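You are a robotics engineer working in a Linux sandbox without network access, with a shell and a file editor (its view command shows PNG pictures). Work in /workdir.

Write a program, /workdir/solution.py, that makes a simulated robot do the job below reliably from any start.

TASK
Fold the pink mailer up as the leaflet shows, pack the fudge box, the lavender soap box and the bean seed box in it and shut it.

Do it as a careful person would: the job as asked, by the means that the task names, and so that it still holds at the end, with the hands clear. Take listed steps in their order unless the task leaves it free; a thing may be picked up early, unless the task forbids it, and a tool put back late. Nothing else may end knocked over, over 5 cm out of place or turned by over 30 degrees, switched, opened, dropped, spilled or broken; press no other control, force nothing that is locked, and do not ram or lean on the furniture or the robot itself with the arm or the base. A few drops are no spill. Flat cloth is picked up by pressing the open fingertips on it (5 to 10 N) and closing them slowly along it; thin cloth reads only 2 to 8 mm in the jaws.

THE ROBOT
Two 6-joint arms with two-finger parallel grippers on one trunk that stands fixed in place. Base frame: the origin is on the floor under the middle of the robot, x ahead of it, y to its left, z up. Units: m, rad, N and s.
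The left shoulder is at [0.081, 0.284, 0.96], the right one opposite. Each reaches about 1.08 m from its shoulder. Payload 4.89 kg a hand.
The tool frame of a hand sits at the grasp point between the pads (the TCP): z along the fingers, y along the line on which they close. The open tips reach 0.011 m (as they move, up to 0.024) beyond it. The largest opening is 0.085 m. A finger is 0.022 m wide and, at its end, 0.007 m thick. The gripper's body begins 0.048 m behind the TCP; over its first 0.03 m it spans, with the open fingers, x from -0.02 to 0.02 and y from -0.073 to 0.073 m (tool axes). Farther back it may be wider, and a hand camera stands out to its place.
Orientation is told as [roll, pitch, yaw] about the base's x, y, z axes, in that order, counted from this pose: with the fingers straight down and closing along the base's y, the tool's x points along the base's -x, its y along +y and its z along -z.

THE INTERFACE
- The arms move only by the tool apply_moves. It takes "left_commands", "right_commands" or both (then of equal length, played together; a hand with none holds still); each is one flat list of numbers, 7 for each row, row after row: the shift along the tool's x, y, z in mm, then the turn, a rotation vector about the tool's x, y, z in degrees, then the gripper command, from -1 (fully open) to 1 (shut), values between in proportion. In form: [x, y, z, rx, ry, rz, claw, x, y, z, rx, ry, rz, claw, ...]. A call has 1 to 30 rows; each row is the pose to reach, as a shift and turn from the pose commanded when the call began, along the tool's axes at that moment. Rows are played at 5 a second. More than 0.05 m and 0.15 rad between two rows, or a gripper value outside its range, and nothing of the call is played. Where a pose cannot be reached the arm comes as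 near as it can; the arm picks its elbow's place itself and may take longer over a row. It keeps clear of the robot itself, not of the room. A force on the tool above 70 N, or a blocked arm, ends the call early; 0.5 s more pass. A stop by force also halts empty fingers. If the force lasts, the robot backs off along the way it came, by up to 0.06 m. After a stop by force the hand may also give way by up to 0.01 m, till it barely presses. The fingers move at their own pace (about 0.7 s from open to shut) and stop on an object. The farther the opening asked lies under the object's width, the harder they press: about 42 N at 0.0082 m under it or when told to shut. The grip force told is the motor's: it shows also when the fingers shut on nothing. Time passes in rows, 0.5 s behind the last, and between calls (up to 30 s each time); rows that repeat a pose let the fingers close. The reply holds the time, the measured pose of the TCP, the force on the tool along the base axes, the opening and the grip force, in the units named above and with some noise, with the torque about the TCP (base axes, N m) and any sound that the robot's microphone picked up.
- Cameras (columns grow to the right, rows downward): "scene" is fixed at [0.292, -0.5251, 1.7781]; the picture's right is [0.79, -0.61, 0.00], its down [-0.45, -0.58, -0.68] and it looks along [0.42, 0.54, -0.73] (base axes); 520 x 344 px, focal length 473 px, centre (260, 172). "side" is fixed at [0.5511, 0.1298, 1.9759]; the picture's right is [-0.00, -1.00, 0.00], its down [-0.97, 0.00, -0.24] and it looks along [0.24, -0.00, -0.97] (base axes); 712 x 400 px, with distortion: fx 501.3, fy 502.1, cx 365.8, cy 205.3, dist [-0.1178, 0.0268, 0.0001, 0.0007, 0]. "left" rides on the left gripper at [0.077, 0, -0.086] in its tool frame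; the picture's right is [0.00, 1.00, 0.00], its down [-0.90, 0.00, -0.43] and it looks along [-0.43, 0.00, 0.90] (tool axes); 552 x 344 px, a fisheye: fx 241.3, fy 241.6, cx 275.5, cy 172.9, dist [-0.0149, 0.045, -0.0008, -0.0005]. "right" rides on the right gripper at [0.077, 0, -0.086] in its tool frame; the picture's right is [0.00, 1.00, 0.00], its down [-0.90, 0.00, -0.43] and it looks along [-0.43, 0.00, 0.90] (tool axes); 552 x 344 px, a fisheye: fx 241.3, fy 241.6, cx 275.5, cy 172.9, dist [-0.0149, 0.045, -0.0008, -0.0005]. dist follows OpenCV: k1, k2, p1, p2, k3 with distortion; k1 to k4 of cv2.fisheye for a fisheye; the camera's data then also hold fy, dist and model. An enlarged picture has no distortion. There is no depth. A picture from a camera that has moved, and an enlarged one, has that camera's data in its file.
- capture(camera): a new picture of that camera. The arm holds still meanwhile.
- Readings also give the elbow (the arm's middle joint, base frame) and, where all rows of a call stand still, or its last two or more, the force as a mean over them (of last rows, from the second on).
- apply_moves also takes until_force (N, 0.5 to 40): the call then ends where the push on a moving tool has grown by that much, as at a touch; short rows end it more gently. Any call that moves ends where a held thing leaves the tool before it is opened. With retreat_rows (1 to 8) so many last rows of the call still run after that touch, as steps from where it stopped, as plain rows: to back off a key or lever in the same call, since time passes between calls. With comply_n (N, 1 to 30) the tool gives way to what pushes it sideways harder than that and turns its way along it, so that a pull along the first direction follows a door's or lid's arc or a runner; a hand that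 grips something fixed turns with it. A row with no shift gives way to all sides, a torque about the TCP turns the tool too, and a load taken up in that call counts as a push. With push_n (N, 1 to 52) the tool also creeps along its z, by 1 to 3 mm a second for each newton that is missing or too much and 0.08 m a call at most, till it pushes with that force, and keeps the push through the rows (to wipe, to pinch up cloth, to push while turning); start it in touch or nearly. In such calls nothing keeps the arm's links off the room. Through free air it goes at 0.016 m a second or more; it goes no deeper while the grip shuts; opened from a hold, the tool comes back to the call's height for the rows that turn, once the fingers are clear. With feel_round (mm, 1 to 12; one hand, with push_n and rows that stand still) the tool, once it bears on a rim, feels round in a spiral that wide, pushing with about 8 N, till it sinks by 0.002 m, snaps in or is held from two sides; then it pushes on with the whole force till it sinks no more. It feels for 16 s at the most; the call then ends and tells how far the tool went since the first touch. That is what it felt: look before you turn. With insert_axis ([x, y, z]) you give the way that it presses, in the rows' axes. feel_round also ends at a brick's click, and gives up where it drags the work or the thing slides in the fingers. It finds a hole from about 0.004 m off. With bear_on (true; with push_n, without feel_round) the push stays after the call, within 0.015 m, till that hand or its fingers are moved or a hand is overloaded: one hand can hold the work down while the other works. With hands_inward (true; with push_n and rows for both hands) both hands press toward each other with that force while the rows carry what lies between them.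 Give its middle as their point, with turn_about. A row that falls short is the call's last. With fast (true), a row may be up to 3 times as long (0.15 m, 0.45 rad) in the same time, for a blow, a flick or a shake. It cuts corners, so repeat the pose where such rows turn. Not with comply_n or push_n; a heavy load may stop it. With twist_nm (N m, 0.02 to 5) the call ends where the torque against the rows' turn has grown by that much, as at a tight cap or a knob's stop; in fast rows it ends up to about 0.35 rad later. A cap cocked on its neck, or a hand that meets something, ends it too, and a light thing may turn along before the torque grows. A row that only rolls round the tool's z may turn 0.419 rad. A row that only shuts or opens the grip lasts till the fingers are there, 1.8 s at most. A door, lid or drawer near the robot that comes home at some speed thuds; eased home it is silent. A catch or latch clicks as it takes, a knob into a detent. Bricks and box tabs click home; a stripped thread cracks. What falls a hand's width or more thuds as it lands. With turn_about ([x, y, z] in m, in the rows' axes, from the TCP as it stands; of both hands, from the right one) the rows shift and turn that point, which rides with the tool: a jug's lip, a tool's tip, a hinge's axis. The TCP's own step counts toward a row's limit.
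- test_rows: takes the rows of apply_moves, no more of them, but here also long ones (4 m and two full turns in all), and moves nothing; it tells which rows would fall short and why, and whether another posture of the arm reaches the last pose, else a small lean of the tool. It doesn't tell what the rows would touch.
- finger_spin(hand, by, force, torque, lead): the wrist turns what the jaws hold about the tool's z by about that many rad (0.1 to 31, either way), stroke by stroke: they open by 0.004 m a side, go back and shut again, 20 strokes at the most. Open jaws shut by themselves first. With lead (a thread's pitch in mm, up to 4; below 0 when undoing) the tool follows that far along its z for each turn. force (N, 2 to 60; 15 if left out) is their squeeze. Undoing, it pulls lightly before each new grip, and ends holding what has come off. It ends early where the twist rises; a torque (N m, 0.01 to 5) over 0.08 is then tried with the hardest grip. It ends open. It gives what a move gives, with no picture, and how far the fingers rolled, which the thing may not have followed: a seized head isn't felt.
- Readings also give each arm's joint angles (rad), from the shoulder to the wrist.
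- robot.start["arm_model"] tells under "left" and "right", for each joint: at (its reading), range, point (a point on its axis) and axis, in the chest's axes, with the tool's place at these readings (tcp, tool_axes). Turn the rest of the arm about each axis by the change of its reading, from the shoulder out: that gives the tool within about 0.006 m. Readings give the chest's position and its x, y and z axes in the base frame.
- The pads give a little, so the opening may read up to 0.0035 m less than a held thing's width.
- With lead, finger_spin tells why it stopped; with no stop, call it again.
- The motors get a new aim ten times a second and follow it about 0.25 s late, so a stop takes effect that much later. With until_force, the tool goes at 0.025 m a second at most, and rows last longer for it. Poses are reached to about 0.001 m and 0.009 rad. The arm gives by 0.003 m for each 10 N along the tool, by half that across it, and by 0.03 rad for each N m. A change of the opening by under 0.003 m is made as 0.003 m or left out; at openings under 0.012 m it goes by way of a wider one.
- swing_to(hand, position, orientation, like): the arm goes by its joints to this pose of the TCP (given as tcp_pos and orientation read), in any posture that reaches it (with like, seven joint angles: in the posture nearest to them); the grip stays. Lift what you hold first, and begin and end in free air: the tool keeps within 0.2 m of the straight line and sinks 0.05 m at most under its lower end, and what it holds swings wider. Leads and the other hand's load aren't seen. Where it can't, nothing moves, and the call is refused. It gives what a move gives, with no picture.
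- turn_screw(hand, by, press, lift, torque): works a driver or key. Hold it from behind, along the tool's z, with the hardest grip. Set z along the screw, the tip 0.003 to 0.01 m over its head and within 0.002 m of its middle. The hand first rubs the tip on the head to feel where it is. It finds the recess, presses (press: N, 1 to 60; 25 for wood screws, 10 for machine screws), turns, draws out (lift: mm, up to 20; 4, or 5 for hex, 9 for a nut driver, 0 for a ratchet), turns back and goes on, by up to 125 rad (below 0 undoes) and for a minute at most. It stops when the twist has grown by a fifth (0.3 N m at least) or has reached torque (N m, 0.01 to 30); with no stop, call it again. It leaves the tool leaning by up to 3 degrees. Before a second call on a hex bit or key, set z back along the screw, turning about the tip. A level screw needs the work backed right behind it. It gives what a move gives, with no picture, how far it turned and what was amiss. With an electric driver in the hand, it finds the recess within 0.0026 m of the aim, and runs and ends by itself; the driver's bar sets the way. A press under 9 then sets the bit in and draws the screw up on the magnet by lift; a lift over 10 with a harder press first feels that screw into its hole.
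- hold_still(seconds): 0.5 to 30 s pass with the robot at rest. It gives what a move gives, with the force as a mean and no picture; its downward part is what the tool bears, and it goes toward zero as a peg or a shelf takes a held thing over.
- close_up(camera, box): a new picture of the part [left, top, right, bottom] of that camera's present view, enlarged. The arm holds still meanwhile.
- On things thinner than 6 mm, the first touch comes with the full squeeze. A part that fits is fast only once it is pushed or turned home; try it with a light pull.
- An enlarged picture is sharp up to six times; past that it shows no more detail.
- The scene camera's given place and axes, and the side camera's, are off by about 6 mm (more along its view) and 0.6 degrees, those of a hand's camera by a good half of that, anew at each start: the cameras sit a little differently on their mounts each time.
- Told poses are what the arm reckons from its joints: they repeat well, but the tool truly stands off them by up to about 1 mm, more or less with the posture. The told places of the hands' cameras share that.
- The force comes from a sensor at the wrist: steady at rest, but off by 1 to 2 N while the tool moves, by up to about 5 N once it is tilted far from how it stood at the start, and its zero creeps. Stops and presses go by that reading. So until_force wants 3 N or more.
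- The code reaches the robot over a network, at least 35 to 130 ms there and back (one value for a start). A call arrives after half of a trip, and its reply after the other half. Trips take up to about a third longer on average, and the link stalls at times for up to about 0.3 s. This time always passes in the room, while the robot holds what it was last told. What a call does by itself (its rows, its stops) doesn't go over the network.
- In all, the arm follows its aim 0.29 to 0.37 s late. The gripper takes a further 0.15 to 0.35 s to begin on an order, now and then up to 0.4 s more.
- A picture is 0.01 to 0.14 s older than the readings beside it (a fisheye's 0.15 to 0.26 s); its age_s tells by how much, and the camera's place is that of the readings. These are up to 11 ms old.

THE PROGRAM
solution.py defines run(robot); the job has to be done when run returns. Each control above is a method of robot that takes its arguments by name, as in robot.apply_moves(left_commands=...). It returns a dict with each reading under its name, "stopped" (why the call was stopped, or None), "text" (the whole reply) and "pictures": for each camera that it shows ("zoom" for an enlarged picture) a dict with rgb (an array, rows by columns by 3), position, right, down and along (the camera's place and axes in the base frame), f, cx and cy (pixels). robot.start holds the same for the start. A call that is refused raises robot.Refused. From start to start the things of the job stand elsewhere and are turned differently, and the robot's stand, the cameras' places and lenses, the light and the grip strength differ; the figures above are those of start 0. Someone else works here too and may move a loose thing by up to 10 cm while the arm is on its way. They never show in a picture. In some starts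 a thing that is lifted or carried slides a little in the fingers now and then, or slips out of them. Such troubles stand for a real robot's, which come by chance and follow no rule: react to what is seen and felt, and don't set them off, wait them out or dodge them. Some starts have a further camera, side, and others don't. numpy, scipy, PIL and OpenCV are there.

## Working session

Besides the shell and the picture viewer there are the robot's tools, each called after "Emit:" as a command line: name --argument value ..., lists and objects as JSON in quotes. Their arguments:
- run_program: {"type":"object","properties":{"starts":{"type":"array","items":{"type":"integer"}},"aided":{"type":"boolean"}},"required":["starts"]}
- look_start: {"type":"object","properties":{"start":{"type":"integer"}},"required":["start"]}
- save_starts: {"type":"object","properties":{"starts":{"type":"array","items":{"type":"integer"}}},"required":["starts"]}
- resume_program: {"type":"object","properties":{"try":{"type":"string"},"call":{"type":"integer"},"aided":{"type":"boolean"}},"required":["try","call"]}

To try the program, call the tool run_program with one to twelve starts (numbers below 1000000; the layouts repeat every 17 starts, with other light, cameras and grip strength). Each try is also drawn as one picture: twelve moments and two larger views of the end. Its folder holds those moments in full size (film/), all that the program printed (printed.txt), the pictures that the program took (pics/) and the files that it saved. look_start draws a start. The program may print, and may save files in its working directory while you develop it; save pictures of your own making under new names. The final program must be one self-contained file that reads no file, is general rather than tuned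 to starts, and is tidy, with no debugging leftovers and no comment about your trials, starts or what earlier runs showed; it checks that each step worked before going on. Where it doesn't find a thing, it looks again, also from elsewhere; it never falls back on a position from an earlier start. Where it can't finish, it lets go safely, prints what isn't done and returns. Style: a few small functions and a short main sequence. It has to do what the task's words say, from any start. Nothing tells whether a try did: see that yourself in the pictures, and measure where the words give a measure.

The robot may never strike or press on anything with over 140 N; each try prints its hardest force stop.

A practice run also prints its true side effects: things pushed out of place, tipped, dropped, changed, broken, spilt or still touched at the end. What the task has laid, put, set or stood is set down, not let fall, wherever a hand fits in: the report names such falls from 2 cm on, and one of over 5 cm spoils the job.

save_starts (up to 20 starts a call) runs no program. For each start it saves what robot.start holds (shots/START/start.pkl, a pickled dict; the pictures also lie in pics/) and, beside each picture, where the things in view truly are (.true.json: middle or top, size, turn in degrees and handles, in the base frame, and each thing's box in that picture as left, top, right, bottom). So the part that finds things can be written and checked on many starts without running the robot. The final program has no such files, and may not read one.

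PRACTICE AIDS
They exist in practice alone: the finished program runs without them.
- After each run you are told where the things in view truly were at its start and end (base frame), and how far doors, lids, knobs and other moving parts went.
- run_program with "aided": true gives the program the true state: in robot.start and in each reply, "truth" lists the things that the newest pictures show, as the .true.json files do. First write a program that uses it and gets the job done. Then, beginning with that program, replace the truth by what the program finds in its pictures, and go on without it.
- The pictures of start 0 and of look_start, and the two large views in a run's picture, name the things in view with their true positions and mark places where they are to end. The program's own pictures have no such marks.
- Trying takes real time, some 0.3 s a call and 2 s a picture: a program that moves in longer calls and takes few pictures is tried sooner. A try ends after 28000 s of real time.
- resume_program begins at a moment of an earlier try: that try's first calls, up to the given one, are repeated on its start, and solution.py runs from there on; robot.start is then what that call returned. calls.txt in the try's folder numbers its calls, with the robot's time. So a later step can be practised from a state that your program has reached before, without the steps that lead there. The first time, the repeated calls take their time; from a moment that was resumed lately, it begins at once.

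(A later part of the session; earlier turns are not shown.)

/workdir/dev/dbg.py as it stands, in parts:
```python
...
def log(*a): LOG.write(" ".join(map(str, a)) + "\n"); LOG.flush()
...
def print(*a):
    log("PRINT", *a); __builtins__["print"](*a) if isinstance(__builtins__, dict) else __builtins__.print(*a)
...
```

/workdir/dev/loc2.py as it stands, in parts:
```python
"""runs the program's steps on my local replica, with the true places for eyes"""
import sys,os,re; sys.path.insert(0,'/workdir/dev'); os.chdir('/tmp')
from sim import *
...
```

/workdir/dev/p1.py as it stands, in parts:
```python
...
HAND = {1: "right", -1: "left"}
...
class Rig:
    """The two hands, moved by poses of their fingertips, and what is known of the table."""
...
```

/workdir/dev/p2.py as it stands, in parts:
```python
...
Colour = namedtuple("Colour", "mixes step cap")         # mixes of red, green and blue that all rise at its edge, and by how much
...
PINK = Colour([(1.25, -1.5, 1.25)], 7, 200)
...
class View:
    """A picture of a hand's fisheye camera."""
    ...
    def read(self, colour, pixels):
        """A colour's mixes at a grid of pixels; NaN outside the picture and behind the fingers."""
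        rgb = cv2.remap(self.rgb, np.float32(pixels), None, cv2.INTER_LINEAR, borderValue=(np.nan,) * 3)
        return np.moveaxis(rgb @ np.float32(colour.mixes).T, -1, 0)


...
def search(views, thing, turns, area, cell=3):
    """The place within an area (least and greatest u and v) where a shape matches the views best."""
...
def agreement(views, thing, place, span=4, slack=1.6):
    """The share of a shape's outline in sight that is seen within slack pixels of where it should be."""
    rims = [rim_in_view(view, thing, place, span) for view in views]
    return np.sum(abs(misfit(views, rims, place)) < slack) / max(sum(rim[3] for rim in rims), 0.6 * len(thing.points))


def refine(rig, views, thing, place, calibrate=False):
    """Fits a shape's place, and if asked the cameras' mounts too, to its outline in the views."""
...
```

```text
truly, at the end (base frame, m): pink mailer middle [0.658, 0.011, 0.741], turned -89.0 degrees; fudge box middle [0.654, 0.067, 0.752], turned 2.0 degrees; pink mailer inside top [0.662, 0.011, 0.743], turned -89.0 degrees; lavender soap box middle [0.657, -0.043, 0.752], turned 0.0 degrees; bean seed box middle [0.655, 0.012, 0.752], turned -179.0 degrees; pink mailer right wall top middle [0.659, -0.085, 0.805], turned to 79.7 degrees (shut 90.0, open 0.0); pink mailer left wall top middle [0.657, 0.106, 0.805], turned to 82.2 degrees (shut 90.0, open 0.0); pink mailer right lid wing middle [0.66, -0.072, 0.779], turned to 100.1 degrees (shut 90.0, open 0.0); pink mailer right front ear middle [0.629, -0.085, 0.772], turned to 89.5 degrees (shut 90.0, open 0.0); pink mailer right outer wall middle [0.659, -0.088, 0.773], turned to 89.6 degrees (shut 90.0, open 0.0); pink mailer left lid wing middle [0.658, 0.093, 0.779], turned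 to 101.1 degrees (shut 90.0, open 0.0); pink mailer right inner wall middle [0.659, -0.081, 0.775], turned to 99.6 degrees (shut 90.0, open 0.0); pink mailer left outer wall middle [0.657, 0.109, 0.773], turned to 89.6 degrees (shut 90.0, open 0.0); pink mailer left front ear middle [0.626, 0.105, 0.772], turned to 89.5 degrees (shut 90.0, open 0.0); pink mailer left inner wall middle [0.657, 0.102, 0.774], turned to 97.1 degrees (shut 90.0, open 0.0); pink mailer right back ear middle [0.689, -0.084, 0.771], turned to 89.5 degrees (shut 90.0, open 0.0)
truly, parts that move: pink mailer left inner wall turns from 90 (shut) to 0 (open) degrees: 0 at the start, 0 to 108.1 on the way, 97.1 at the end; pink mailer left wall top turns from 90 (shut) to 0 (open) degrees: 0 at the start, 0 to 99.6 on the way, 82.2 at the end; pink mailer left outer wall turns from 90 (shut) to 0 (open) degrees: -0 at the start, -0 to 90.4 on the way, 89.6 at the end; pink mailer left back ear turns from 90 (shut) to 0 (open) degrees: 0 at the start, -25.4 to 143.9 on the way, 89.5 at the end; pink mailer left front ear turns from 90 (shut) to 0 (open) degrees: -0 at the start, -21.1 to 153.4 on the way, 89.5 at the end; pink mailer left lid wing turns from 90 (shut) to 0 (open) degrees: 0 at the start, 0 to 172 on the way, 101.1 at the end; pink mailer right front ear turns from 90 (shut) to 0 (open) degrees: -0 at the start, -21.1 to 155.8 on the way, 89.5 at the end; pink mailer back wall turns from 90 (shut) to 0 (open) degrees: -0 at the start, -0.6 to 145.6 on the way, 91.1 at the end

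start 24: the program ran to its end; ended at 712 s after 345 calls; force stops 0; side effects: none; picture: runs/036_start24/film.png
truly, at the start (base frame, m): pink mailer middle [0.702, -0.12, 0.741], turned -119.0 degrees; fudge box middle [0.68, 0.258, 0.749], turned -27.0 degrees; pink mailer inside top [0.705, -0.122, 0.743], turned -119.0 degrees; lavender soap box middle [0.751, -0.429, 0.749], turned 153.0 degrees; bean seed box middle [0.866, -0.416, 0.749], turned 71.0 degrees; pink mailer right inner wall middle [0.606, -0.295, 0.741], turned to 0.0 degrees (shut 90.0, open 0.0); pink mailer right wall top middle [0.623, -0.265, 0.741], turned to 0.0 degrees (shut 90.0, open 0.0); pink mailer left front ear middle [0.685, 0.024, 0.741], turned to -0.0 degrees (shut 90.0, open 0.0); pink mailer right outer wall middle [0.64, -0.234, 0.741], turned to -0.0 degrees (shut 90.0, open 0.0); pink mailer right front ear middle [0.571, -0.184, 0.741], turned to -0.0 degrees (shut 90.0, open 0.0); pink mailer left outer wall middle [0.764, -0.006, 0.741], turned to -0.0 degrees (shut 90.0, open 0.0); pink mailer right back ear middle [0.719, -0.265, 0.741], turned to 0.0 degrees (shut 90.0, open 0.0); pink mailer left wall top middle [0.781, 0.024, 0.741], turned to 0.0 degrees (shut 90.0, open 0.0); pink mailer front wall middle [0.627, -0.079, 0.741], turned to 0.0 degrees (shut 90.0, open 0.0); pink mailer left inner wall middle [0.797, 0.054, 0.741], turned to 0.0 degrees (shut 90.0, open 0.0); pink mailer left back ear middle [0.833, -0.056, 0.741], turned to 0.0 degrees (shut 90.0, open 0.0)
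truly, at the end (base frame, m): pink mailer middle [0.653, 0.017, 0.741], turned -90.0 degrees; fudge box middle [0.65, 0.072, 0.752], turned 1.0 degrees; pink mailer inside top [0.657, 0.017, 0.743], turned -90.0 degrees; lavender soap box middle [0.651, -0.037, 0.752], turned 179.0 degrees; bean seed box middle [0.648, 0.017, 0.752], turned 0.0 degrees; pink mailer right wall top middle [0.653, -0.078, 0.805], turned to 80.1 degrees (shut 90.0, open 0.0); pink mailer left wall top middle [0.653, 0.112, 0.805], turned to 80.9 degrees (shut 90.0, open 0.0); pink mailer right lid wing middle [0.655, -0.066, 0.779], turned to 101.1 degrees (shut 90.0, open 0.0); pink mailer left lid wing middle [0.655, 0.099, 0.779], turned to 101.2 degrees (shut 90.0, open 0.0); pink mailer right outer wall middle [0.653, -0.082, 0.773], turned to 89.6 degrees (shut 90.0, open 0.0); pink mailer right front ear middle [0.623, -0.078, 0.772], turned to 89.5 degrees (shut 90.0, open 0.0); pink mailer left outer wall middle [0.653, 0.115, 0.773], turned to 89.6 degrees (shut 90.0, open 0.0); pink mailer right inner wall middle [0.653, -0.075, 0.775], turned to 99.1 degrees (shut 90.0, open 0.0); pink mailer left front ear middle [0.623, 0.112, 0.772], turned to 89.5 degrees (shut 90.0, open 0.0); pink mailer left inner wall middle [0.653, 0.108, 0.775], turned to 98.3 degrees (shut 90.0, open 0.0); pink mailer right back ear middle [0.683, -0.078, 0.771], turned to 89.5 degrees (shut 90.0, open 0.0)
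truly, parts that move: pink mailer right inner wall turns from 90 (shut) to 0 (open) degrees: 0 at the start, 0 to 109.4 on the way, 99.1 at the end; pink mailer right wall top turns from 90 (shut) to 0 (open) degrees: 0 at the start, 0 to 91.8 on the way, 80.1 at the end; pink mailer left front ear turns from 90 (shut) to 0 (open) degrees: -0 at the start, -21.1 to 152.1 on the way, 89.5 at the end; pink mailer right outer wall turns from 90 (shut) to 0 (open) degrees: -0 at the start, -0 to 90.4 on the way, 89.6 at the end; pink mailer right front ear turns from 90 (shut) to 0 (open) degrees: -0 at the start, -21.1 to 153.3 on the way, 89.5 at the end; pink mailer left outer wall turns from 90 (shut) to 0 (open) degrees: -0 at the start, -0 to 90.4 on the way, 89.6 at the end; pink mailer right back ear turns from 90 (shut) to 0 (open) degrees: 0 at the start, -22.8 to 144.5 on the way, 89.5 at the end; pink mailer left wall top turns from 90 (shut) to 0 (open) degrees: 0 at the start, 0 to 99.5 on the way, 80.9 at the end

start 26: the program ran to its end; ended at 219 s after 100 calls; force stops 0; side effects: gift mailer is still touched; picture: runs/036_start26/film.png
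truly, at the start (base frame, m): pink mailer middle [0.746, -0.017, 0.741], turned -111.0 degrees; fudge box middle [0.798, 0.297, 0.749], turned 103.0 degrees; pink mailer inside top [0.749, -0.018, 0.743], turned -111.0 degrees; lavender soap box middle [0.878, -0.399, 0.749], turned -107.0 degrees; bean seed box middle [0.7, -0.398, 0.749], turned -130.0 degrees; pink mailer left front ear middle [0.71, 0.124, 0.741], turned to -0.0 degrees (shut 90.0, open 0.0); pink mailer front wall middle [0.666, 0.014, 0.741], turned to 0.0 degrees (shut 90.0, open 0.0); pink mailer right front ear middle [0.624, -0.097, 0.741], turned to -0.0 degrees (shut 90.0, open 0.0); pink mailer left outer wall middle [0.792, 0.104, 0.741], turned to -0.0 degrees (shut 90.0, open 0.0); pink mailer left wall top middle [0.805, 0.137, 0.741], turned to 0.0 degrees (shut 90.0, open 0.0); pink mailer left inner wall middle [0.817, 0.169, 0.741], turned to 0.0 degrees (shut 90.0, open 0.0); pink mailer right inner wall middle [0.674, -0.203, 0.741], turned to 0.0 degrees (shut 90.0, open 0.0); pink mailer right wall top middle [0.686, -0.171, 0.741], turned to 0.0 degrees (shut 90.0, open 0.0); pink mailer right outer wall middle [0.699, -0.138, 0.741], turned to -0.0 degrees (shut 90.0, open 0.0); pink mailer left back ear middle [0.867, 0.064, 0.741], turned to 0.0 degrees (shut 90.0, open 0.0); pink mailer back wall middle [0.826, -0.048, 0.741], turned to -0.0 degrees (shut 90.0, open 0.0)
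truly, at the end (base frame, m): pink mailer middle [0.6, 0.016, 0.741], turned -90.0 degrees; fudge box middle [0.83, 0.341, 0.749], turned 104.0 degrees; pink mailer inside top [0.604, 0.016, 0.743], turned -90.0 degrees; lavender soap box middle [0.878, -0.399, 0.749], turned -107.0 degrees; bean seed box middle [0.7, -0.398, 0.749], turned -130.0 degrees; pink mailer left outer wall middle [0.599, 0.146, 0.741], turned to 0.0 degrees (shut 90.0, open 0.0); pink mailer left wall top middle [0.599, 0.181, 0.742], turned to 0.0 degrees (shut 90.0, open 0.0); pink mailer left back ear middle [0.635, 0.114, 0.775], turned to 82.7 degrees (shut 90.0, open 0.0); pink mailer front wall middle [0.543, 0.016, 0.773], turned to 85.1 degrees (shut 90.0, open 0.0); pink mailer back wall middle [0.659, 0.016, 0.773], turned to 80.5 degrees (shut 90.0, open 0.0); pink mailer left inner wall middle [0.599, 0.215, 0.742], turned to -0.0 degrees (shut 90.0, open 0.0); pink mailer left front ear middle [0.54, 0.135, 0.771], turned to -7.0 degrees (shut 90.0, open 0.0); pink mailer left lid wing middle [0.672, 0.127, 0.856], turned to 0.0 degrees (shut 90.0, open 0.0); pink mailer right outer wall middle [0.6, -0.114, 0.741], turned to 0.0 degrees (shut 90.0, open 0.0); pink mailer right front ear middle [0.541, -0.103, 0.771], turned to -7.0 degrees (shut 90.0, open 0.0); pink mailer right back ear middle [0.664, -0.102, 0.77], turned to -11.6 degrees (shut 90.0, open 0.0)
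truly, parts that move: pink mailer left front ear turns from 90 (shut) to 0 (open) degrees: -0 at the start, -18.5 to -0 on the way, -7 at the end; pink mailer front wall turns from 90 (shut) to 0 (open) degrees: 0 at the start, -1.1 to 143.1 on the way, 85.1 at the end; pink mailer right front ear turns from 90 (shut) to 0 (open) degrees: -0 at the start, -18.5 to -0 on the way, -7 at the end; pink mailer left outer wall turns from 90 (shut) to 0 (open) degrees: -0 at the start, -0 to 0.1 on the way, 0 at the end; pink mailer left wall top turns from 90 (shut) to 0 (open) degrees: 0 at the start, 0 to 0 on the way, 0 at the end; pink mailer left inner wall turns from 90 (shut) to 0 (open) degrees: 0 at the start, 0 to 0 on the way, -0 at the end; pink mailer right inner wall turns from 90 (shut) to 0 (open) degrees: 0 at the start, 0 to 0 on the way, 0 at the end; pink mailer right wall top turns from 90 (shut) to 0 (open) degrees: 0 at the start, 0 to 0 on the way, 0 at the end
Stopped: the left ear did not fold. Not done: folding the tray, folding the lid's flaps, packing, shutting the lid.

start 28: the program ran to its end; ended at 253 s after 116 calls; force stops 0; side effects: gift mailer is still touched; picture: runs/036_start28/film.png
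truly, at the start (base frame, m): pink mailer middle [0.739, 0.022, 0.741], turned -108.0 degrees; fudge box middle [0.779, 0.408, 0.749], turned -71.0 degrees; pink mailer inside top [0.743, 0.021, 0.743], turned -108.0 degrees; lavender soap box middle [0.827, -0.311, 0.749], turned -146.0 degrees; bean seed box middle [0.812, -0.197, 0.749], turned 85.0 degrees; pink mailer right inner wall middle [0.676, -0.166, 0.741], turned to 0.0 degrees (shut 90.0, open 0.0); pink mailer right wall top middle [0.687, -0.134, 0.741], turned to 0.0 degrees (shut 90.0, open 0.0); pink mailer left front ear middle [0.697, 0.162, 0.741], turned to -0.0 degrees (shut 90.0, open 0.0); pink mailer right outer wall middle [0.698, -0.101, 0.741], turned to -0.0 degrees (shut 90.0, open 0.0); pink mailer front wall middle [0.658, 0.049, 0.741], turned to 0.0 degrees (shut 90.0, open 0.0); pink mailer right front ear middle [0.621, -0.064, 0.741], turned to -0.0 degrees (shut 90.0, open 0.0); pink mailer right back ear middle [0.781, -0.117, 0.741], turned to 0.0 degrees (shut 90.0, open 0.0); pink mailer left outer wall middle [0.78, 0.146, 0.741], turned to -0.0 degrees (shut 90.0, open 0.0); pink mailer right lid wing middle [0.865, -0.136, 0.741], turned to 0.0 degrees (shut 90.0, open 0.0); pink mailer left wall top middle [0.791, 0.179, 0.741], turned to 0.0 degrees (shut 90.0, open 0.0); pink mailer left inner wall middle [0.802, 0.211, 0.741], turned to 0.0 degrees (shut 90.0, open 0.0)
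truly, at the end (base frame, m): pink mailer middle [0.6, 0.015, 0.741], turned -89.0 degrees; fudge box middle [0.779, 0.408, 0.749], turned -71.0 degrees; pink mailer inside top [0.604, 0.015, 0.743], turned -89.0 degrees; lavender soap box middle [0.827, -0.311, 0.749], turned -146.0 degrees; bean seed box middle [0.73, -0.341, 0.749], turned 85.0 degrees; pink mailer right outer wall middle [0.601, -0.115, 0.742], turned to 0.0 degrees (shut 90.0, open 0.0); pink mailer right wall top middle [0.601, -0.15, 0.742], turned to 0.0 degrees (shut 90.0, open 0.0); pink mailer right back ear middle [0.637, -0.083, 0.776], turned to 82.1 degrees (shut 90.0, open 0.0); pink mailer front wall middle [0.541, 0.014, 0.772], turned to 81.0 degrees (shut 90.0, open 0.0); pink mailer right inner wall middle [0.602, -0.184, 0.742], turned to -0.0 degrees (shut 90.0, open 0.0); pink mailer back wall middle [0.66, 0.015, 0.773], turned to 79.0 degrees (shut 90.0, open 0.0); pink mailer left front ear middle [0.563, 0.11, 0.775], turned to 88.0 degrees (shut 90.0, open 0.0); pink mailer left back ear middle [0.635, 0.113, 0.776], turned to 82.3 degrees (shut 90.0, open 0.0); pink mailer right front ear middle [0.538, -0.104, 0.771], turned to -9.1 degrees (shut 90.0, open 0.0); pink mailer left outer wall middle [0.598, 0.145, 0.741], turned to 0.0 degrees (shut 90.0, open 0.0); pink mailer right lid wing middle [0.677, -0.095, 0.855], turned to 0.0 degrees (shut 90.0, open 0.0)
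truly, parts that move: pink mailer right inner wall turns from 90 (shut) to 0 (open) degrees: 0 at the start, 0 to 0 on the way, -0 at the end; pink mailer right wall top turns from 90 (shut) to 0 (open) degrees: 0 at the start, 0 to 0 on the way, 0 at the end; pink mailer left front ear turns from 90 (shut) to 0 (open) degrees: -0 at the start, -21.8 to 154.2 on the way, 88 at the end; pink mailer right outer wall turns from 90 (shut) to 0 (open) degrees: -0 at the start, -0 to -0 on the way, 0 at the end; pink mailer front wall turns from 90 (shut) to 0 (open) degrees: 0 at the start, -1 to 144.3 on the way, 81 at the end; pink mailer right front ear turns from 90 (shut) to 0 (open) degrees: -0 at the start, -21.8 to -0 on the way, -9.1 at the end; pink mailer right back ear turns from 90 (shut) to 0 (open) degrees: 0 at the start, -25.3 to 143 on the way, 82.1 at the end; pink mailer left outer wall turns from 90 (shut) to 0 (open) degrees: -0 at the start, -0 to 0.1 on the way, 0 at the end
Stopped: the right ear did not fold. Not done: folding the tray, folding the lid's flaps, packing, shutting the lid.

start 29: the program ran to its end; ended at 666 s after 308 calls; force stops 0; side effects: none; picture: runs/036_start29/film.png
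truly, at the start (base frame, m): pink mailer middle [0.754, -0.017, 0.741], turned -103.0 degrees; fudge box middle [0.946, 0.263, 0.749], turned -136.0 degrees; pink mailer inside top [0.758, -0.018, 0.743], turned -103.0 degrees; lavender soap box middle [0.959, -0.273, 0.749], turned -30.0 degrees; bean seed box middle [0.711, -0.418, 0.749], turned 158.0 degrees; pink mailer left front ear middle [0.699, 0.118, 0.741], turned to -0.0 degrees (shut 90.0, open 0.0); pink mailer left inner wall middle [0.799, 0.177, 0.741], turned to 0.0 degrees (shut 90.0, open 0.0); pink mailer left wall top middle [0.791, 0.144, 0.741], turned to 0.0 degrees (shut 90.0, open 0.0); pink mailer left outer wall middle [0.783, 0.11, 0.741], turned to -0.0 degrees (shut 90.0, open 0.0); pink mailer right inner wall middle [0.709, -0.211, 0.741], turned to 0.0 degrees (shut 90.0, open 0.0); pink mailer right wall top middle [0.717, -0.178, 0.741], turned to 0.0 degrees (shut 90.0, open 0.0); pink mailer front wall middle [0.671, 0.002, 0.741], turned to 0.0 degrees (shut 90.0, open 0.0); pink mailer right outer wall middle [0.725, -0.144, 0.741], turned to -0.0 degrees (shut 90.0, open 0.0); pink mailer left back ear middle [0.863, 0.08, 0.741], turned to 0.0 degrees (shut 90.0, open 0.0); pink mailer right back ear middle [0.809, -0.152, 0.741], turned to 0.0 degrees (shut 90.0, open 0.0); pink mailer right front ear middle [0.645, -0.114, 0.741], turned to -0.0 degrees (shut 90.0, open 0.0)
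truly, at the end (base frame, m): pink mailer middle [0.707, 0.014, 0.741], turned -89.0 degrees; fudge box middle [0.702, 0.068, 0.752], turned -178.0 degrees; pink mailer inside top [0.711, 0.014, 0.743], turned -89.0 degrees; lavender soap box middle [0.705, -0.041, 0.752], turned 0.0 degrees; bean seed box middle [0.704, 0.013, 0.752], turned -179.0 degrees; pink mailer left wall top middle [0.706, 0.109, 0.805], turned to 81.4 degrees (shut 90.0, open 0.0); pink mailer right wall top middle [0.709, -0.081, 0.805], turned to 80.0 degrees (shut 90.0, open 0.0); pink mailer left lid wing middle [0.707, 0.097, 0.78], turned to 101.2 degrees (shut 90.0, open 0.0); pink mailer right lid wing middle [0.71, -0.069, 0.78], turned to 99.6 degrees (shut 90.0, open 0.0); pink mailer left outer wall middle [0.705, 0.113, 0.773], turned to 89.6 degrees (shut 90.0, open 0.0); pink mailer right front ear middle [0.678, -0.081, 0.772], turned to 89.5 degrees (shut 90.0, open 0.0); pink mailer left front ear middle [0.675, 0.109, 0.772], turned to 89.5 degrees (shut 90.0, open 0.0); pink mailer left inner wall middle [0.706, 0.106, 0.775], turned to 97.9 degrees (shut 90.0, open 0.0); pink mailer right outer wall middle [0.709, -0.084, 0.773], turned to 89.6 degrees (shut 90.0, open 0.0); pink mailer right inner wall middle [0.709, -0.077, 0.775], turned to 99.3 degrees (shut 90.0, open 0.0); pink mailer left back ear middle [0.735, 0.11, 0.771], turned to 89.5 degrees (shut 90.0, open 0.0)
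truly, parts that move: pink mailer left front ear turns from 90 (shut) to 0 (open) degrees: -0 at the start, -17.8 to 154.7 on the way, 89.5 at the end; pink mailer left inner wall turns from 90 (shut) to 0 (open) degrees: 0 at the start, 0 to 108.7 on the way, 97.9 at the end; pink mailer left wall top turns from 90 (shut) to 0 (open) degrees: 0 at the start, 0 to 99 on the way, 81.4 at the end; pink mailer left outer wall turns from 90 (shut) to 0 (open) degrees: -0 at the start, -0 to 90.4 on the way, 89.6 at the end; pink mailer right inner wall turns from 90 (shut) to 0 (open) degrees: 0 at the start, 0 to 109.1 on the way, 99.3 at the end; pink mailer right wall top turns from 90 (shut) to 0 (open) degrees: 0 at the start, 0 to 90.7 on the way, 80 at the end; pink mailer front wall turns from 90 (shut) to 0 (open) degrees: 0 at the start, -0.9 to 142.8 on the way, 89.3 at the end; pink mailer right outer wall turns from 90 (shut) to 0 (open) degrees: -0 at the start, -0 to 90.4 on the way, 89.6 at the end
```

```bash
cd /workdir; for s in 18 19 20 21 22 23 24 26 28 29; do echo "== $s: $(grep -E '^#[0-9]+ fold:6(4[5-9]|5[0-9])' runs/036_start$s/log.txt | wc -l)"; done >/dev/null; python3 - <<'E'
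import re,glob
for s in (18,19,20,21,22,23,24,26,28,29):
    L=open(f'/workdir/runs/036_start{s}/log.txt').read().split('\n')
    print(s,'slides',sum('slide:58' in l and 'rise' not in l for l in L)//1, 'n', sum(l.startswith('STATE slide') for l in L), 'slips',sum('carry' in l and 'LEFT' in l for l in L),
      ' '.join(re.search(r'agree ([\d.]+)',l).group(1)+('' if max(abs(float(x)) for x in re.search(r'err \[(.*)\]',l).group(1).split())<2.6 else '!'+re.search(r'err (\[.*\])',l).group(1).replace('  ',' ')) for l in L if 'SEE' in l and 'err [' in l))
E
dev/lg 036_start19 raise_back 200 | cut -c1-200
```

```text
18 slides 19 n 3 slips 0 0.94 1.00 1.00![-3.1 -1. -0.7] 1.00![-0.2 -3.3 1.5] 1.00 1.00 0.98![-2.9 -2.2 -0.6] 1.00 1.00 1.00 1.00 0.95
19 slides 27 n 4 slips 0 0.85 0.99![ 2.7 -1.6 3. ] 0.94 1.00 1.00 1.00 1.00 0.91 1.00 0.27![-44.8 -65.4 -28.3] 0.97 1.00 1.00 1.00
20 slides 28 n 4 slips 0 1.00![ 3.4 -7.4 0.4] 0.98 1.00 0.96 1.00 1.00 1.00 1.00 1.00 1.00 1.00 1.00 1.00 1.00 0.94 0.99 0.93 0.89 1.00 1.00 1.00 0.92 0.93
21 slides 12 n 2 slips 0 0.87![ 3.7 2.6 -0.2] 0.99 1.00 0.13![ -1.  18.3 -82.6] 0.12![ -1.3 18.5 -78.8] 1.00 1.00 0.93 0.91 0.90 0.71 0.74 0.59 0.63 0.92 1.00 0.98 0.37![ 2.8 28.9 -0.4] 0.96 0.98 0.39![ -1.2 -32.2 -0.2] 0.59![276.8 -28.3  0.2] 0.45![283.2 -32.5 -0.3] 0.64![276.6 -29.  0.5] 0.44![284.1 -32.2  0. ] 0.70![278.7 -27.6  0.3]
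22 slides 12 n 2 slips 0 0.92![4.2 2.5 0.5] 0.98 1.00 0.99 0.81 0.95 1.00 1.00 1.00 1.00 1.00 1.00 0.94
23 slides 12 n 2 slips 0 0.73![4. 3.3 0.4] 0.91 1.00 1.00 1.00 1.00 0.95 1.00 0.78 1.00 0.81 1.00 1.00 0.93 0.97 0.97 0.95 1.00 0.76 1.00 0.96 0.97
24 slides 13 n 2 slips 0 1.00 1.00 1.00 1.00 1.00 1.00 1.00 1.00 1.00 1.00 0.99 0.94 0.97 0.90 0.90 1.00 0.10![-32.9  3.6 -89. ] 0.99 1.00 1.00 1.00 0.94 0.92
26 slides 12 n 2 slips 0 0.96![ 3.7 1.1 -0.2] 0.95 1.00 0.99 1.00 1.00 1.00 1.00 0.96
28 slides 12 n 2 slips 0 1.00![ 4.3 1.2 -0.5] 1.00![-0.4 -2.7 0.9] 0.95 1.00 0.94 0.85 0.99 1.00 0.95
29 slides 12 n 2 slips 0 0.99![ 3. -1.5 0. ] 0.99 1.00 0.99 1.00 1.00 1.00 0.99 0.94 0.98 0.78 0.78 0.76 1.00 1.00 0.76 0.77
== runs/036_start19
#110 raise_back_wall:673<fold_tray t=186 | l [-0.6 -94.1 21.5] F[1.9 0.2 2.7] op85.3 | r [149.6 250.2 12.7] F[0.2 -1. 0.2] | box[-0.9 0.9 -0.2] LFE=-2 LOW=-2
#111 raise_back_wall:674<fold_tray t=188 | l [-0.3 -93.8 -3.] F[1.7 0.1 4.3] op85.3 | box[-0.9 -0.1 -0.2] LFE=-2
#112 raise_back_wall:675<fold_tray t=190 | l [-0.4 -93.9 -2.9] F[2.4 -0.2 4.2] op85.3 | r [61.3 249.9 12.4] F[0.4 -1. 0.2] | box[-0.9 -0.1 -0.2] LFE=-2
#113 raise_back_wall:676<fold_tray t=192 | l [-0.5 -5.7 34.5] F[2.8 -0.1 3.4] op85.3 | box[-1.9 -0.1 -0.2] LFE=-2
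#114 raise_back_wall:677<fold_tray t=194 | l [-0.6 -5.2 11.5] F[-1.5 3.2 37.] op85.5 | box[-1.9 -0.1 -0.2] L=6 BW=9 LFE=-2
#115 fold:649<raise_back_wall t=202 | l [-0.4 -5.2 11.5] F[-0.7 2.8 37.] op85.5 | r [61.9 -73.9 150.2] F[0.1 -0.8 1.2] | box[-0.9 -0.1 -0.2] TF=2 L=7 BW=129 LFE=-2
#116 fold:650<raise_back_wall t=205 | l [-0.4 -5.3 11.5] F[-0.3 2.6 36.7] op85.5 | box[-0.9 -0.1 -0.2] TF=2 L=7 BW=129 LFE=-2
#117 fold:652<raise_back_wall t=209 | l [-0.3 -5.3 11.5] F[-0.6 2.2 36.7] op85.5 | r [61.4 171.7 158.3] F[0.5 -0.6 0.2] | box[-0.9 -0.1 -0.2] BW=70 LFE=-2
#118 fold:653<raise_back_wall t=210 | l [-0.3 -5.3 11.5] F[-0.6 2.5 36.7] op85.5 | box[-0.9 -0.1 -0.2] BW=70 LFE=-2
```

```bash
cd /workdir; python3 - <<'E'
import re,glob,numpy as np
for f in sorted(glob.glob('/workdir/runs/03[56]*/log.txt')):
    L=[l for l in open(f) if l.startswith('#') and ' fold:' in l]
    out=[]
    for i in range(0,len(L)-3,4):
        g=L[i:i+4]; name=g[0].split()[1].split('<')[1]
        def F(l,h): 
            m=re.search(r'\| '+h+r' \[[^\]]*\] F\[([^\]]*)\]',l); return np.array(list(map(float,m.group(1).split()))) if m else None
        h=[h for h in 'lr' if F(g[2],h) is not None and np.linalg.norm(F(g[2],h))<4.5]
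        if h: out.append(f"{name.split('_')[1][:4]}{np.linalg.norm(F(g[0],h[0])-F(g[2],h[0])):.1f}")
    print(f.split('/')[3],' '.join(out))
E
grep -E "SEE|STATE (find_mailer|pack)" runs/036_start21/log.txt | tail -22 | cut -c1-130; ls runs/036_start21/pics | grep png | tail -32 | tr '\n' ' '
```

```text
035_start10 back1.2 back16.8
STATE find_mailer 144 {"floor": [0.0, 0.0, 739.8832434614732], "edge": 569.8, "box": [-14.764239295741364, 596.9236422718807, 0.29
   SEE find_mailer:401<fold_tray pink mailer [-14.9 599.1   0.3] agree 0.74 err [ 0.1 -0.9  0.3]
STATE find_mailer 188 {"floor": [0.0, 0.0, 739.8832434614732], "edge": 569.8, "box": [-15.107244802758201, 649.0989864049211, 0.26
   SEE find_mailer:401<fold_lid_flaps pink mailer [-16.7 651.8   0.2] agree 0.59 err [-0.7 -1.2  0.2]
STATE find_mailer 228 {"floor": [0.0, 0.0, 739.8832434614732], "edge": 569.8, "box": [-16.71044241363445, 651.8442809084581, 0.240
   SEE find_mailer:401<pack_all pink mailer [-15.4 653.3   0.4] agree 0.63 err [-0.4 -0.7  0.4]
STATE pack 234 {"floor": [0.0, 0.0, 739.8832434614732], "edge": 569.8, "box": [-15.385658515060456, 653.2747086103191, 0.351305965
   SEE find_item:415<make_room fudge box [-361.4  908.4  139.8] agree 0.92 err [ 1.6 -0.6 -0.2]
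STATE pack 250 {"floor": [0.0, 0.0, 739.8832434614732], "edge": 569.8, "box": [-15.385658515060456, 653.2747086103191, 0.351305965
   SEE find_item:415<make_room lavender soap box [362.9 792.5 119.8] agree 1.00 err [-0.1 -0.5 -0.2]
STATE pack 271 {"floor": [0.0, 0.0, 739.8832434614732], "edge": 569.8, "box": [-15.385658515060456, 653.2747086103191, 0.351305965
   SEE find_item:415<make_room bean seed box [300.5 869.6  -5.1] agree 0.98 err [ 0.5 -0.4 -0.1]
   SEE find_item:415<make_room bean seed box [280.8 817.9  -5.4] agree 0.37 err [ 2.8 28.9 -0.4]
   SEE survey:382<find_item bean seed box [277.3 789.4  -5.4] agree 0.96 err [-0.7  0.4 -0.4]
   SEE find_item:415<make_room bean seed box [278.1 788.7  -5.2] agree 0.98 err [ 0.1 -0.3 -0.2]
STATE find_mailer 304 {"floor": [0.0, 0.0, 739.8832434614732], "edge": 569.8, "box": [-15.385658515060456, 653.2747086103191, 0.35
   SEE find_mailer:401<shut pink mailer [-16.2 621.8  -0.2] agree 0.39 err [ -1.2 -32.2  -0.2]
   SEE survey:382<find_mailer pink mailer [261.8 625.7   0.2] agree 0.59 err [276.8 -28.3   0.2]
   SEE find_mailer:401<shut pink mailer [268.2 621.5  -0.3] agree 0.45 err [283.2 -32.5  -0.3]
   SEE survey:382<find_mailer pink mailer [261.6 625.    0.5] agree 0.64 err [276.6 -29.    0.5]
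   SEE find_mailer:401<shut pink mailer [269.1 621.8   0. ] agree 0.44 err [284.1 -32.2   0. ]
   SEE survey:382<find_mailer pink mailer [263.7 626.4   0.3] agree 0.70 err [278.7 -27.6   0.3]
081_right.png 082_left.png 123_right.png 124_left.png 179_right.png 180_left.png 228_right.png 229_left.png 272_right.png 273_left.png 277_left.png 290_left.png 294_right.png 307_right.png 316_right.png 326_right.png 330_right.png 331_left.png 334_right.png 347_right.png 352_right.png 353_left.png 356_right.png 357_left.png 360_right.png 361_left.png 364_right.png 365_left.png 368_right.png 369_left.png 373_right.png 374_left.png Traceback (most recent call last):
  File "<stdin>", line 10, in <module>
TypeError: unsupported operand type(s) for -: 'NoneType' and 'float'
```

```bash
cd /workdir; dev/mont 036_start21 3 1.0 228_right 229_left 352_right 353_left 356_right 316_right; grep -E "^#(27[2-9]|28[0-9]|29[0-3]) " runs/036_start21/log.txt | cut -c1-200 | sed 's/RIW.*//' ; grep -E "^#.*pic" runs/036_start24/log.txt | tail -12 | cut -c1-200 | head -6
```

```text
(688, 1656, 3)
#272 look:360<find_item t=571 | r [316.6 205.2 141.2] F[0.4 0.5 1.7] | box[ 0.4  0.7 -0.4] LFE=90 FW=90 LOW=90 LWT=81 RLW=100 LIW=98 
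#273 look:361<find_item t=572 | box[ 0.4  0.7 -0.4] LFE=90 FW=90 LOW=90 LWT=81 RLW=100 LIW=98 
#274 pic right {"pink mailer": [-15.0, 654.0, 0.0], "fudge box": [-70.0, 649.0, 1.0], "lavender soap box": [39.0, 651.0, 179.0], "bean seed box": [300.0, 870.0, 175.0]}
#275 stand_by:639<pack t=573 | l [-229.9  -30.1  170. ] F[-0.5 -0.2  0.4] | box[ 0.4  0.7 -0.4] LFE=90 FW=90 LOW=90 LWT=81 RLW=100 LIW=98 
#276 carry:498<pack t=574 | r [316.8 213.9  75.5] F[0.9 0.2 1. ] op46.0 | box[ 0.4  0.7 -0.4] LFE=90 FW=90 LOW=90 LWT=81 RLW=100 LIW=98 
#277 carry:499<pack t=576 | r [317.  213.8  28.1] F[0.2 0.9 1.2] op46.0 | box[ 0.4  0.7 -0.4] LFE=90 FW=90 LOW=90 LWT=81 RLW=100 LIW=98 
#278 carry:500<pack t=577 | r [317.  214.2   5.6] F[-0.4  0.4  1.6] op46.0 | box[ 0.4  0.7 -0.4] LFE=90 FW=90 LOW=90 LWT=81 RLW=100 LIW=98 
#279 carry:500<pack t=579 | r [317.  214.2   5.5] F[0.1 0.8 0.9] op22.0 | box[ 0.4  0.7 -0.4] LFE=90 FW=90 LOW=90 LWT=81 RLW=100 LIW=98 
#280 rise:197<carry t=580 | r [316.4 213.8 110.2] F[0.3 0.6 0. ] op22.0 | box[ 0.4  0.7 -0.4] LFE=90 FW=90 LOW=90 LWT=81 RLW=100 LIW=98 
#281 look:360<find_item t=582 | r [316.4 204.3 141.8] F[-0.1 -0.2  1.2] | box[ 0.4  0.7 -0.4] LFE=90 FW=90 LOW=90 LWT=81 RLW=100 LIW=98 
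#282 look:361<find_item t=583 | box[ 0.4  0.7 -0.4] LFE=90 FW=90 LOW=90 LWT=81 RLW=100 LIW=98 
#283 pic right {"pink mailer": [-15.0, 654.0, 0.0], "fudge box": [-70.0, 649.0, 1.0], "lavender soap box": [39.0, 651.0, 179.0], "bean seed box": [278.0, 789.0, 175.0]}
#284 rise:197<survey t=585 | l [-229.6  -29.9  260.2] F[-0.3 -0.3 -0.2] | r [315.9  84.2 260.1] F[0.  0.1 0.8] | box[ 0.4  0.7 -0.4] LFE=90 FW=90 LOW=90 LWT=81 RLW=100 LIW=98 
#285 look:360<look_from t=587 | l [-154.8   -8.   420.6] F[-1.8 -0.1  1.3] | r [184.8 -10.2 421. ] F[-0.1  0.3  0.4] | box[ 0.4  0.7 -0.4] LFE=90 FW=90 LOW=90 LWT=81 RLW=100 LIW=98 
#286 look:361<look_from t=588 | box[ 0.4  0.7 -0.4] LFE=90 FW=90 LOW=90 LWT=81 RLW=100 LIW=98 
#287 pic right {"pink mailer": [-15.0, 654.0, 0.0], "fudge box": [-70.0, 649.0, 1.0], "lavender soap box": [39.0, 651.0, 179.0], "bean seed box": [278.0, 789.0, 175.0]}
#288 pic left {"pink mailer": [-15.0, 654.0, 0.0], "fudge box": [-70.0, 649.0, 1.0], "lavender soap box": [39.0, 651.0, 179.0], "bean seed box": [278.0, 789.0, 175.0]}
#289 look:360<find_item t=592 | r [293.3 125.6 141.6] F[-0.7 -0.3  1.9] | box[ 0.4  0.7 -0.4] LFE=90 FW=90 LOW=90 LWT=81 RLW=100 LIW=98 
#290 look:361<find_item t=592 | box[ 0.4  0.7 -0.4] LFE=90 FW=90 LOW=90 LWT=81 RLW=100 LIW=98 
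#291 pic right {"pink mailer": [-15.0, 654.0, 0.0], "fudge box": [-70.0, 649.0, 1.0], "lavender soap box": [39.0, 651.0, 179.0], "bean seed box": [278.0, 789.0, 175.0]}
#292 stand_by:639<pack t=595 | l [-230.2  -29.8  169.8] F[-0.4  0.6  0.4] | box[ 0.4  0.7 -0.4] LFE=90 FW=90 LOW=90 LWT=81 RLW=100 LIW=98 
#293 carry:498<pack t=596 | r [293.6 133.4  76.1] F[ 0.3 -0.1  0.9] op46.4 | box[ 0.4  0.7 -0.4] LFE=90 FW=90 LOW=90 LWT=81 RLW=100 LIW=98 
#262 pic right {"pink mailer": [-18.0, 653.0, 0.0], "fudge box": [-305.0, 648.0, -29.0], "lavender soap box": [429.0, 751.0, 153.0], "bean seed box": [441.0, 870.0, 70.0]}
#263 pic left {"pink mailer": [-18.0, 653.0, 0.0], "fudge box": [-305.0, 648.0, -29.0], "lavender soap box": [429.0, 751.0, 153.0], "bean seed box": [441.0, 870.0, 70.0]}
#266 pic left {"pink mailer": [-18.0, 653.0, 0.0], "fudge box": [-305.0, 648.0, -29.0], "lavender soap box": [429.0, 751.0, 153.0], "bean seed box": [441.0, 870.0, 70.0]}
#278 pic left {"pink mailer": [-18.0, 653.0, 0.0], "fudge box": [-52.0, 649.0, 0.0], "lavender soap box": [429.0, 751.0, 153.0], "bean seed box": [441.0, 870.0, 70.0]}
#282 pic right {"pink mailer": [-18.0, 653.0, 0.0], "fudge box": [-52.0, 649.0, 0.0], "lavender soap box": [429.0, 751.0, 153.0], "bean seed box": [441.0, 870.0, 70.0]}
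#294 pic right {"pink mailer": [-18.0, 653.0, 0.0], "fudge box": [-52.0, 649.0, 0.0], "lavender soap box": [15.0, 650.0, -180.0], "bean seed box": [441.0, 870.0, 70.0]}
```

View /workdir/my/m.png

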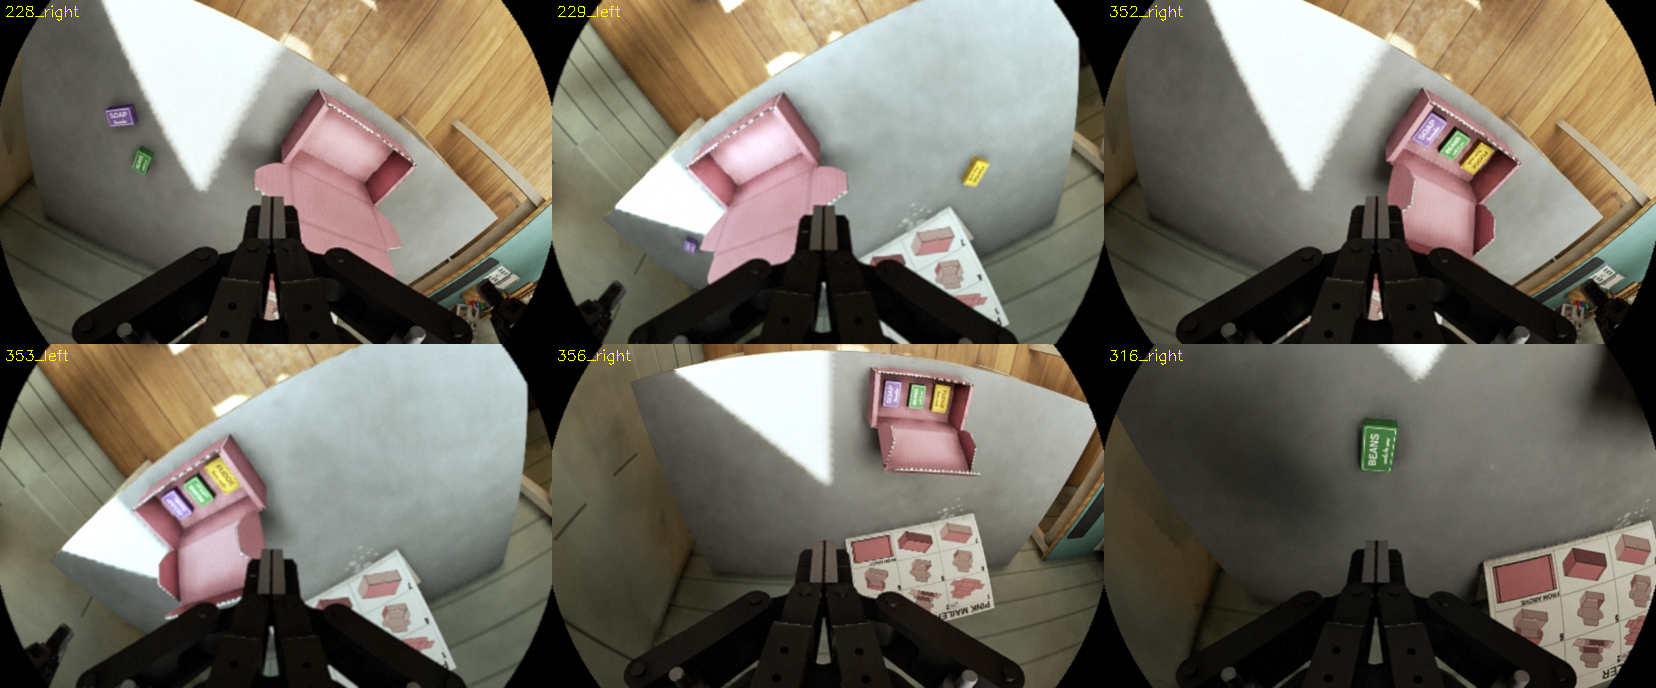

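```bash
cd /workdir; cat > dev/ds.py <<'E'
"""Data set of the looks taken in earlier tries: looks(pattern) yields dicts."""
import re,glob,json,os,pickle,sys,numpy as np,cv2
ns={}; [exec(open(f'/workdir/dev/{f}.py').read(),ns) for f in('p1','p2','p2b','p2c')]; globals().update({k:v for k,v in ns.items() if k[0]!='_'})
np.set_printoptions(precision=1,suppress=True,linewidth=200)
def load(f):
    c=json.load(open(f+'.json')); c['rgb']=cv2.imread(f+'.png')[...,::-1].copy(); return c
class R: start=pickle.load(open('/workdir/shots/9/start.pkl','rb'))
def looks(pattern='03[56]*'):
    for d in sorted(glob.glob('/workdir/runs/'+pattern)):
        if not os.path.exists(d+'/log.txt'): continue
        pics=[p[:-4] for p in sorted(glob.glob(d+'/pics/*.png')) if not os.path.basename(p).startswith('000')]
        L=open(d+'/log.txt').read().split('\n'); S=[json.loads(l.split(' ',3)[3]) for l in L if l.startswith('STATE')]
        if not S: continue
        st=S[0]; k=0; cur=None; last=''; nfm=0; out=[]
        for l in L:
            if l.startswith('STATE'): st=json.loads(l.split(' ',3)[3])
            elif ' pic ' in l[:12]:
                if cur is None: cur=dict(run=os.path.basename(d),files=[],state=st,line=last,see=[]); out.append(cur)
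                cur['files'].append(pics[k]); k+=1; cur['truth']={n:np.array(v) for n,v in json.loads(l.split(' ',3)[3]).items()}
            elif l.startswith('#'): cur=None; last=l
            elif 'SEE' in l and out: out[-1]['see'].append(l.strip())
        for c in out:
            c['ang']={a:int(b) for a,b in re.findall(r'\b([A-Z]+)=(-?\d+)',c['line'])}
            c['who']=c['see'][0].split()[1] if c['see'] else c['line'].split()[1]
            yield c
def views(c):
    rig=Rig(R); rig.floor=np.array(c['state']['floor']); rig.mount=dict(zip(HAND,map(np.array,c['state']['mount']))); rig.edge=c['state']['edge']; rig.box=np.array(c['state']['box'])
    return rig,[View(rig,1 if 'right' in os.path.basename(f) else -1,load(f)) for f in c['files']]
E
cat > /tmp/w1.py <<'E'
import sys; sys.path.insert(0,'/workdir/dev')
from ds import *
cols={'old':PINK,'z':Colour([(1,-2,1)],7,200),'z30':Colour([(1,-2,1)],7,30),'rg':Colour([(1.2,-2,.8)],7,40),'two':Colour([(1,-2,1),(2,-2,0)],7,40),'mid':Colour([(1.1,-2,1.1)],7,40)}
for c in looks():
    if 'find_mailer' not in c['who'].split('<')[0]: continue
    a=c['ang']; kind='TRAY' if 'ROW' in a else 'FLAPS' if 'BW' in a else 'BLANK'
    if kind!=sys.argv[1]: continue
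    rig,V_=views(c); t=c['truth']['pink mailer']; s=''
    if np.abs(rig.box-t)[:2].max()>30: continue
    for n,col in cols.items():
        th=globals()[kind]._replace(colour=col)
        p=refine(rig,V_,th,search(V_,th,rig.box[2]+np.arange(-8,9,2),(rig.box[:2]-20,rig.box[:2]+20)))
        e=p-t; s+=f" | {agreement(V_,th,p):.2f} {e[0]:4.1f} {e[1]:4.1f}"
    print(c['run'][2:].replace('_start',' '),a.get('L',0),s)
E
python3 /tmp/w1.py TRAY
```

```text
5 15 0  | 0.70 -0.9  0.4 | 1.00 -0.4 -0.6 | 1.00 -0.3 -1.1 | 1.00 -0.4 -1.2 | 1.00 -0.3 -1.1 | 0.98 -0.1 -0.9
5 15 -24  | 0.67 -2.1 -0.3 | 1.00 -0.5 -0.7 | 1.00 -0.3 -1.3 | 1.00 -0.4 -1.4 | 1.00 -0.5 -1.3 | 0.99 -0.4 -1.1
5 15 -24  | 0.70 -1.1  0.3 | 1.00 -0.4 -0.6 | 1.00 -0.4 -1.3 | 1.00 -0.4 -1.3 | 1.00 -0.3 -1.3 | 0.98 -0.2 -1.1
5 15 92  | 0.70 -1.0 -0.0 | 1.00 -0.4 -0.6 | 1.00 -0.5 -1.4 | 1.00 -0.4 -1.5 | 1.00 -0.3 -1.4 | 0.99 -0.2 -1.3
6 20 0  | 0.93 -0.6 -1.4 | 1.00 -0.4 -1.6 | 1.00 -0.5 -1.8 | 1.00 -0.5 -1.9 | 1.00 -0.4 -1.8 | 1.00 -0.5 -1.8
6 20 -24  | 0.89 -0.5 -0.9 | 0.99 -0.5 -1.1 | 0.99 -0.5 -1.4 | 0.99 -0.6 -1.5 | 0.99 -0.5 -1.4 | 0.99 -0.6 -1.4
6 20 -24  | 0.92 -0.6 -1.4 | 0.99 -0.4 -1.7 | 0.99 -0.6 -2.1 | 0.99 -0.6 -2.1 | 0.99 -0.5 -2.0 | 0.99 -0.6 -2.0
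6 20 91  | 0.93 -0.5 -0.8 | 1.00 -0.4 -0.9 | 1.00 -0.5 -1.4 | 1.00 -0.6 -1.5 | 1.00 -0.5 -1.4 | 0.99 -0.6 -1.4
6 21 0  | 0.59 -0.7 -1.2 | 0.98  0.8 -1.6 | 1.00  0.5 -1.9 | 1.00  0.5 -2.0 | 1.00  0.5 -2.0 | 0.97  0.5 -2.2
6 21 -24  | 0.63 -0.4 -0.7 | 0.90  0.7 -1.4 | 1.00  0.3 -1.8 | 0.99  0.2 -1.9 | 1.00  0.3 -1.9 | 0.98  0.4 -2.1
6 21 -24  | 0.39 -1.2 -32.2 | 1.00  0.4 -1.1 | 1.00  0.4 -1.4 | 1.00  0.3 -1.5 | 1.00  0.4 -1.5 | 0.98  0.3 -1.7
6 21 -24  | 0.83  1.8  1.5 | 1.00  2.1 -1.0 | 1.00  2.1 -1.5 | 1.00  2.2 -1.5 | 1.00  2.2 -1.4 | 0.97  2.2 -0.8
6 21 -24  | 0.84  1.6  1.6 | 1.00  1.9 -1.0 | 1.00  1.9 -1.5 | 1.00  1.9 -1.5 | 1.00  1.9 -1.4 | 0.97  2.0 -0.8
6 23 0  | 0.97 -1.1 -0.4 | 1.00 -0.9 -1.1 | 1.00 -1.2 -1.3 | 1.00 -1.2 -1.3 | 1.00 -1.1 -1.2 | 1.00 -1.2 -1.1
6 23 -24  | 0.95 -1.6  0.2 | 1.00 -1.4 -0.5 | 1.00 -1.7 -0.8 | 1.00 -1.7 -0.8 | 1.00 -1.6 -0.7 | 0.99 -1.7 -0.6
6 23 -24  | 0.96 -1.4  0.0 | 0.99 -1.2 -0.5 | 1.00 -1.5 -0.7 | 1.00 -1.6 -0.8 | 1.00 -1.5 -0.7 | 1.00 -1.6 -0.6
6 23 91  | 0.97 -0.5 -0.3 | 1.00 -0.4 -0.9 | 1.00 -0.7 -1.2 | 1.00 -0.7 -1.2 | 1.00 -0.6 -1.1 | 1.00 -0.8 -1.0
6 24 0  | 0.90 -0.3 -0.3 | 1.00 -0.2 -1.0 | 1.00 -0.3 -0.8 | 1.00 -0.4 -0.9 | 1.00 -0.4 -0.9 | 1.00 -0.4 -0.8
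6 24 -24  | 0.90 -0.2 -0.9 | 1.00 -0.0 -1.7 | 1.00 -0.1 -1.6 | 1.00 -0.2 -1.6 | 1.00 -0.2 -1.6 | 0.99 -0.2 -1.5
6 24 -24  | 0.94 -0.3 -0.8 | 1.00 -0.1 -1.5 | 1.00 -0.3 -1.4 | 1.00 -0.3 -1.5 | 1.00 -0.3 -1.5 | 1.00 -0.3 -1.3
6 24 92  | 0.92 -0.0  0.3 | 1.00  0.0 -0.2 | 1.00 -0.1 -0.4 | 1.00 -0.1 -0.5 | 1.00 -0.1 -0.5 | 1.00 -0.2 -0.3
6 29 0  | 0.78  0.3 -1.4 | 1.00 -0.1 -1.7 | 1.00 -0.1 -2.1 | 1.00 -0.2 -2.2 | 1.00 -0.1 -2.1 | 0.98 -0.1 -2.1
6 29 -24  | 0.78 -0.0 -2.0 | 0.99 -0.5 -2.3 | 1.00 -0.4 -2.7 | 1.00 -0.5 -2.8 | 0.99 -0.4 -2.7 | 0.98 -0.4 -2.8
6 29 -24  | 0.76 -0.1 -2.0 | 1.00 -0.4 -2.3 | 1.00 -0.3 -2.7 | 1.00 -0.3 -2.8 | 1.00 -0.4 -2.7 | 0.99 -0.4 -2.7
6 29 91  | 0.77  0.2 -1.1 | 1.00 -0.2 -1.3 | 1.00 -0.3 -2.0 | 1.00 -0.3 -2.0 | 1.00 -0.3 -2.0 | 0.99 -0.2 -2.0
```

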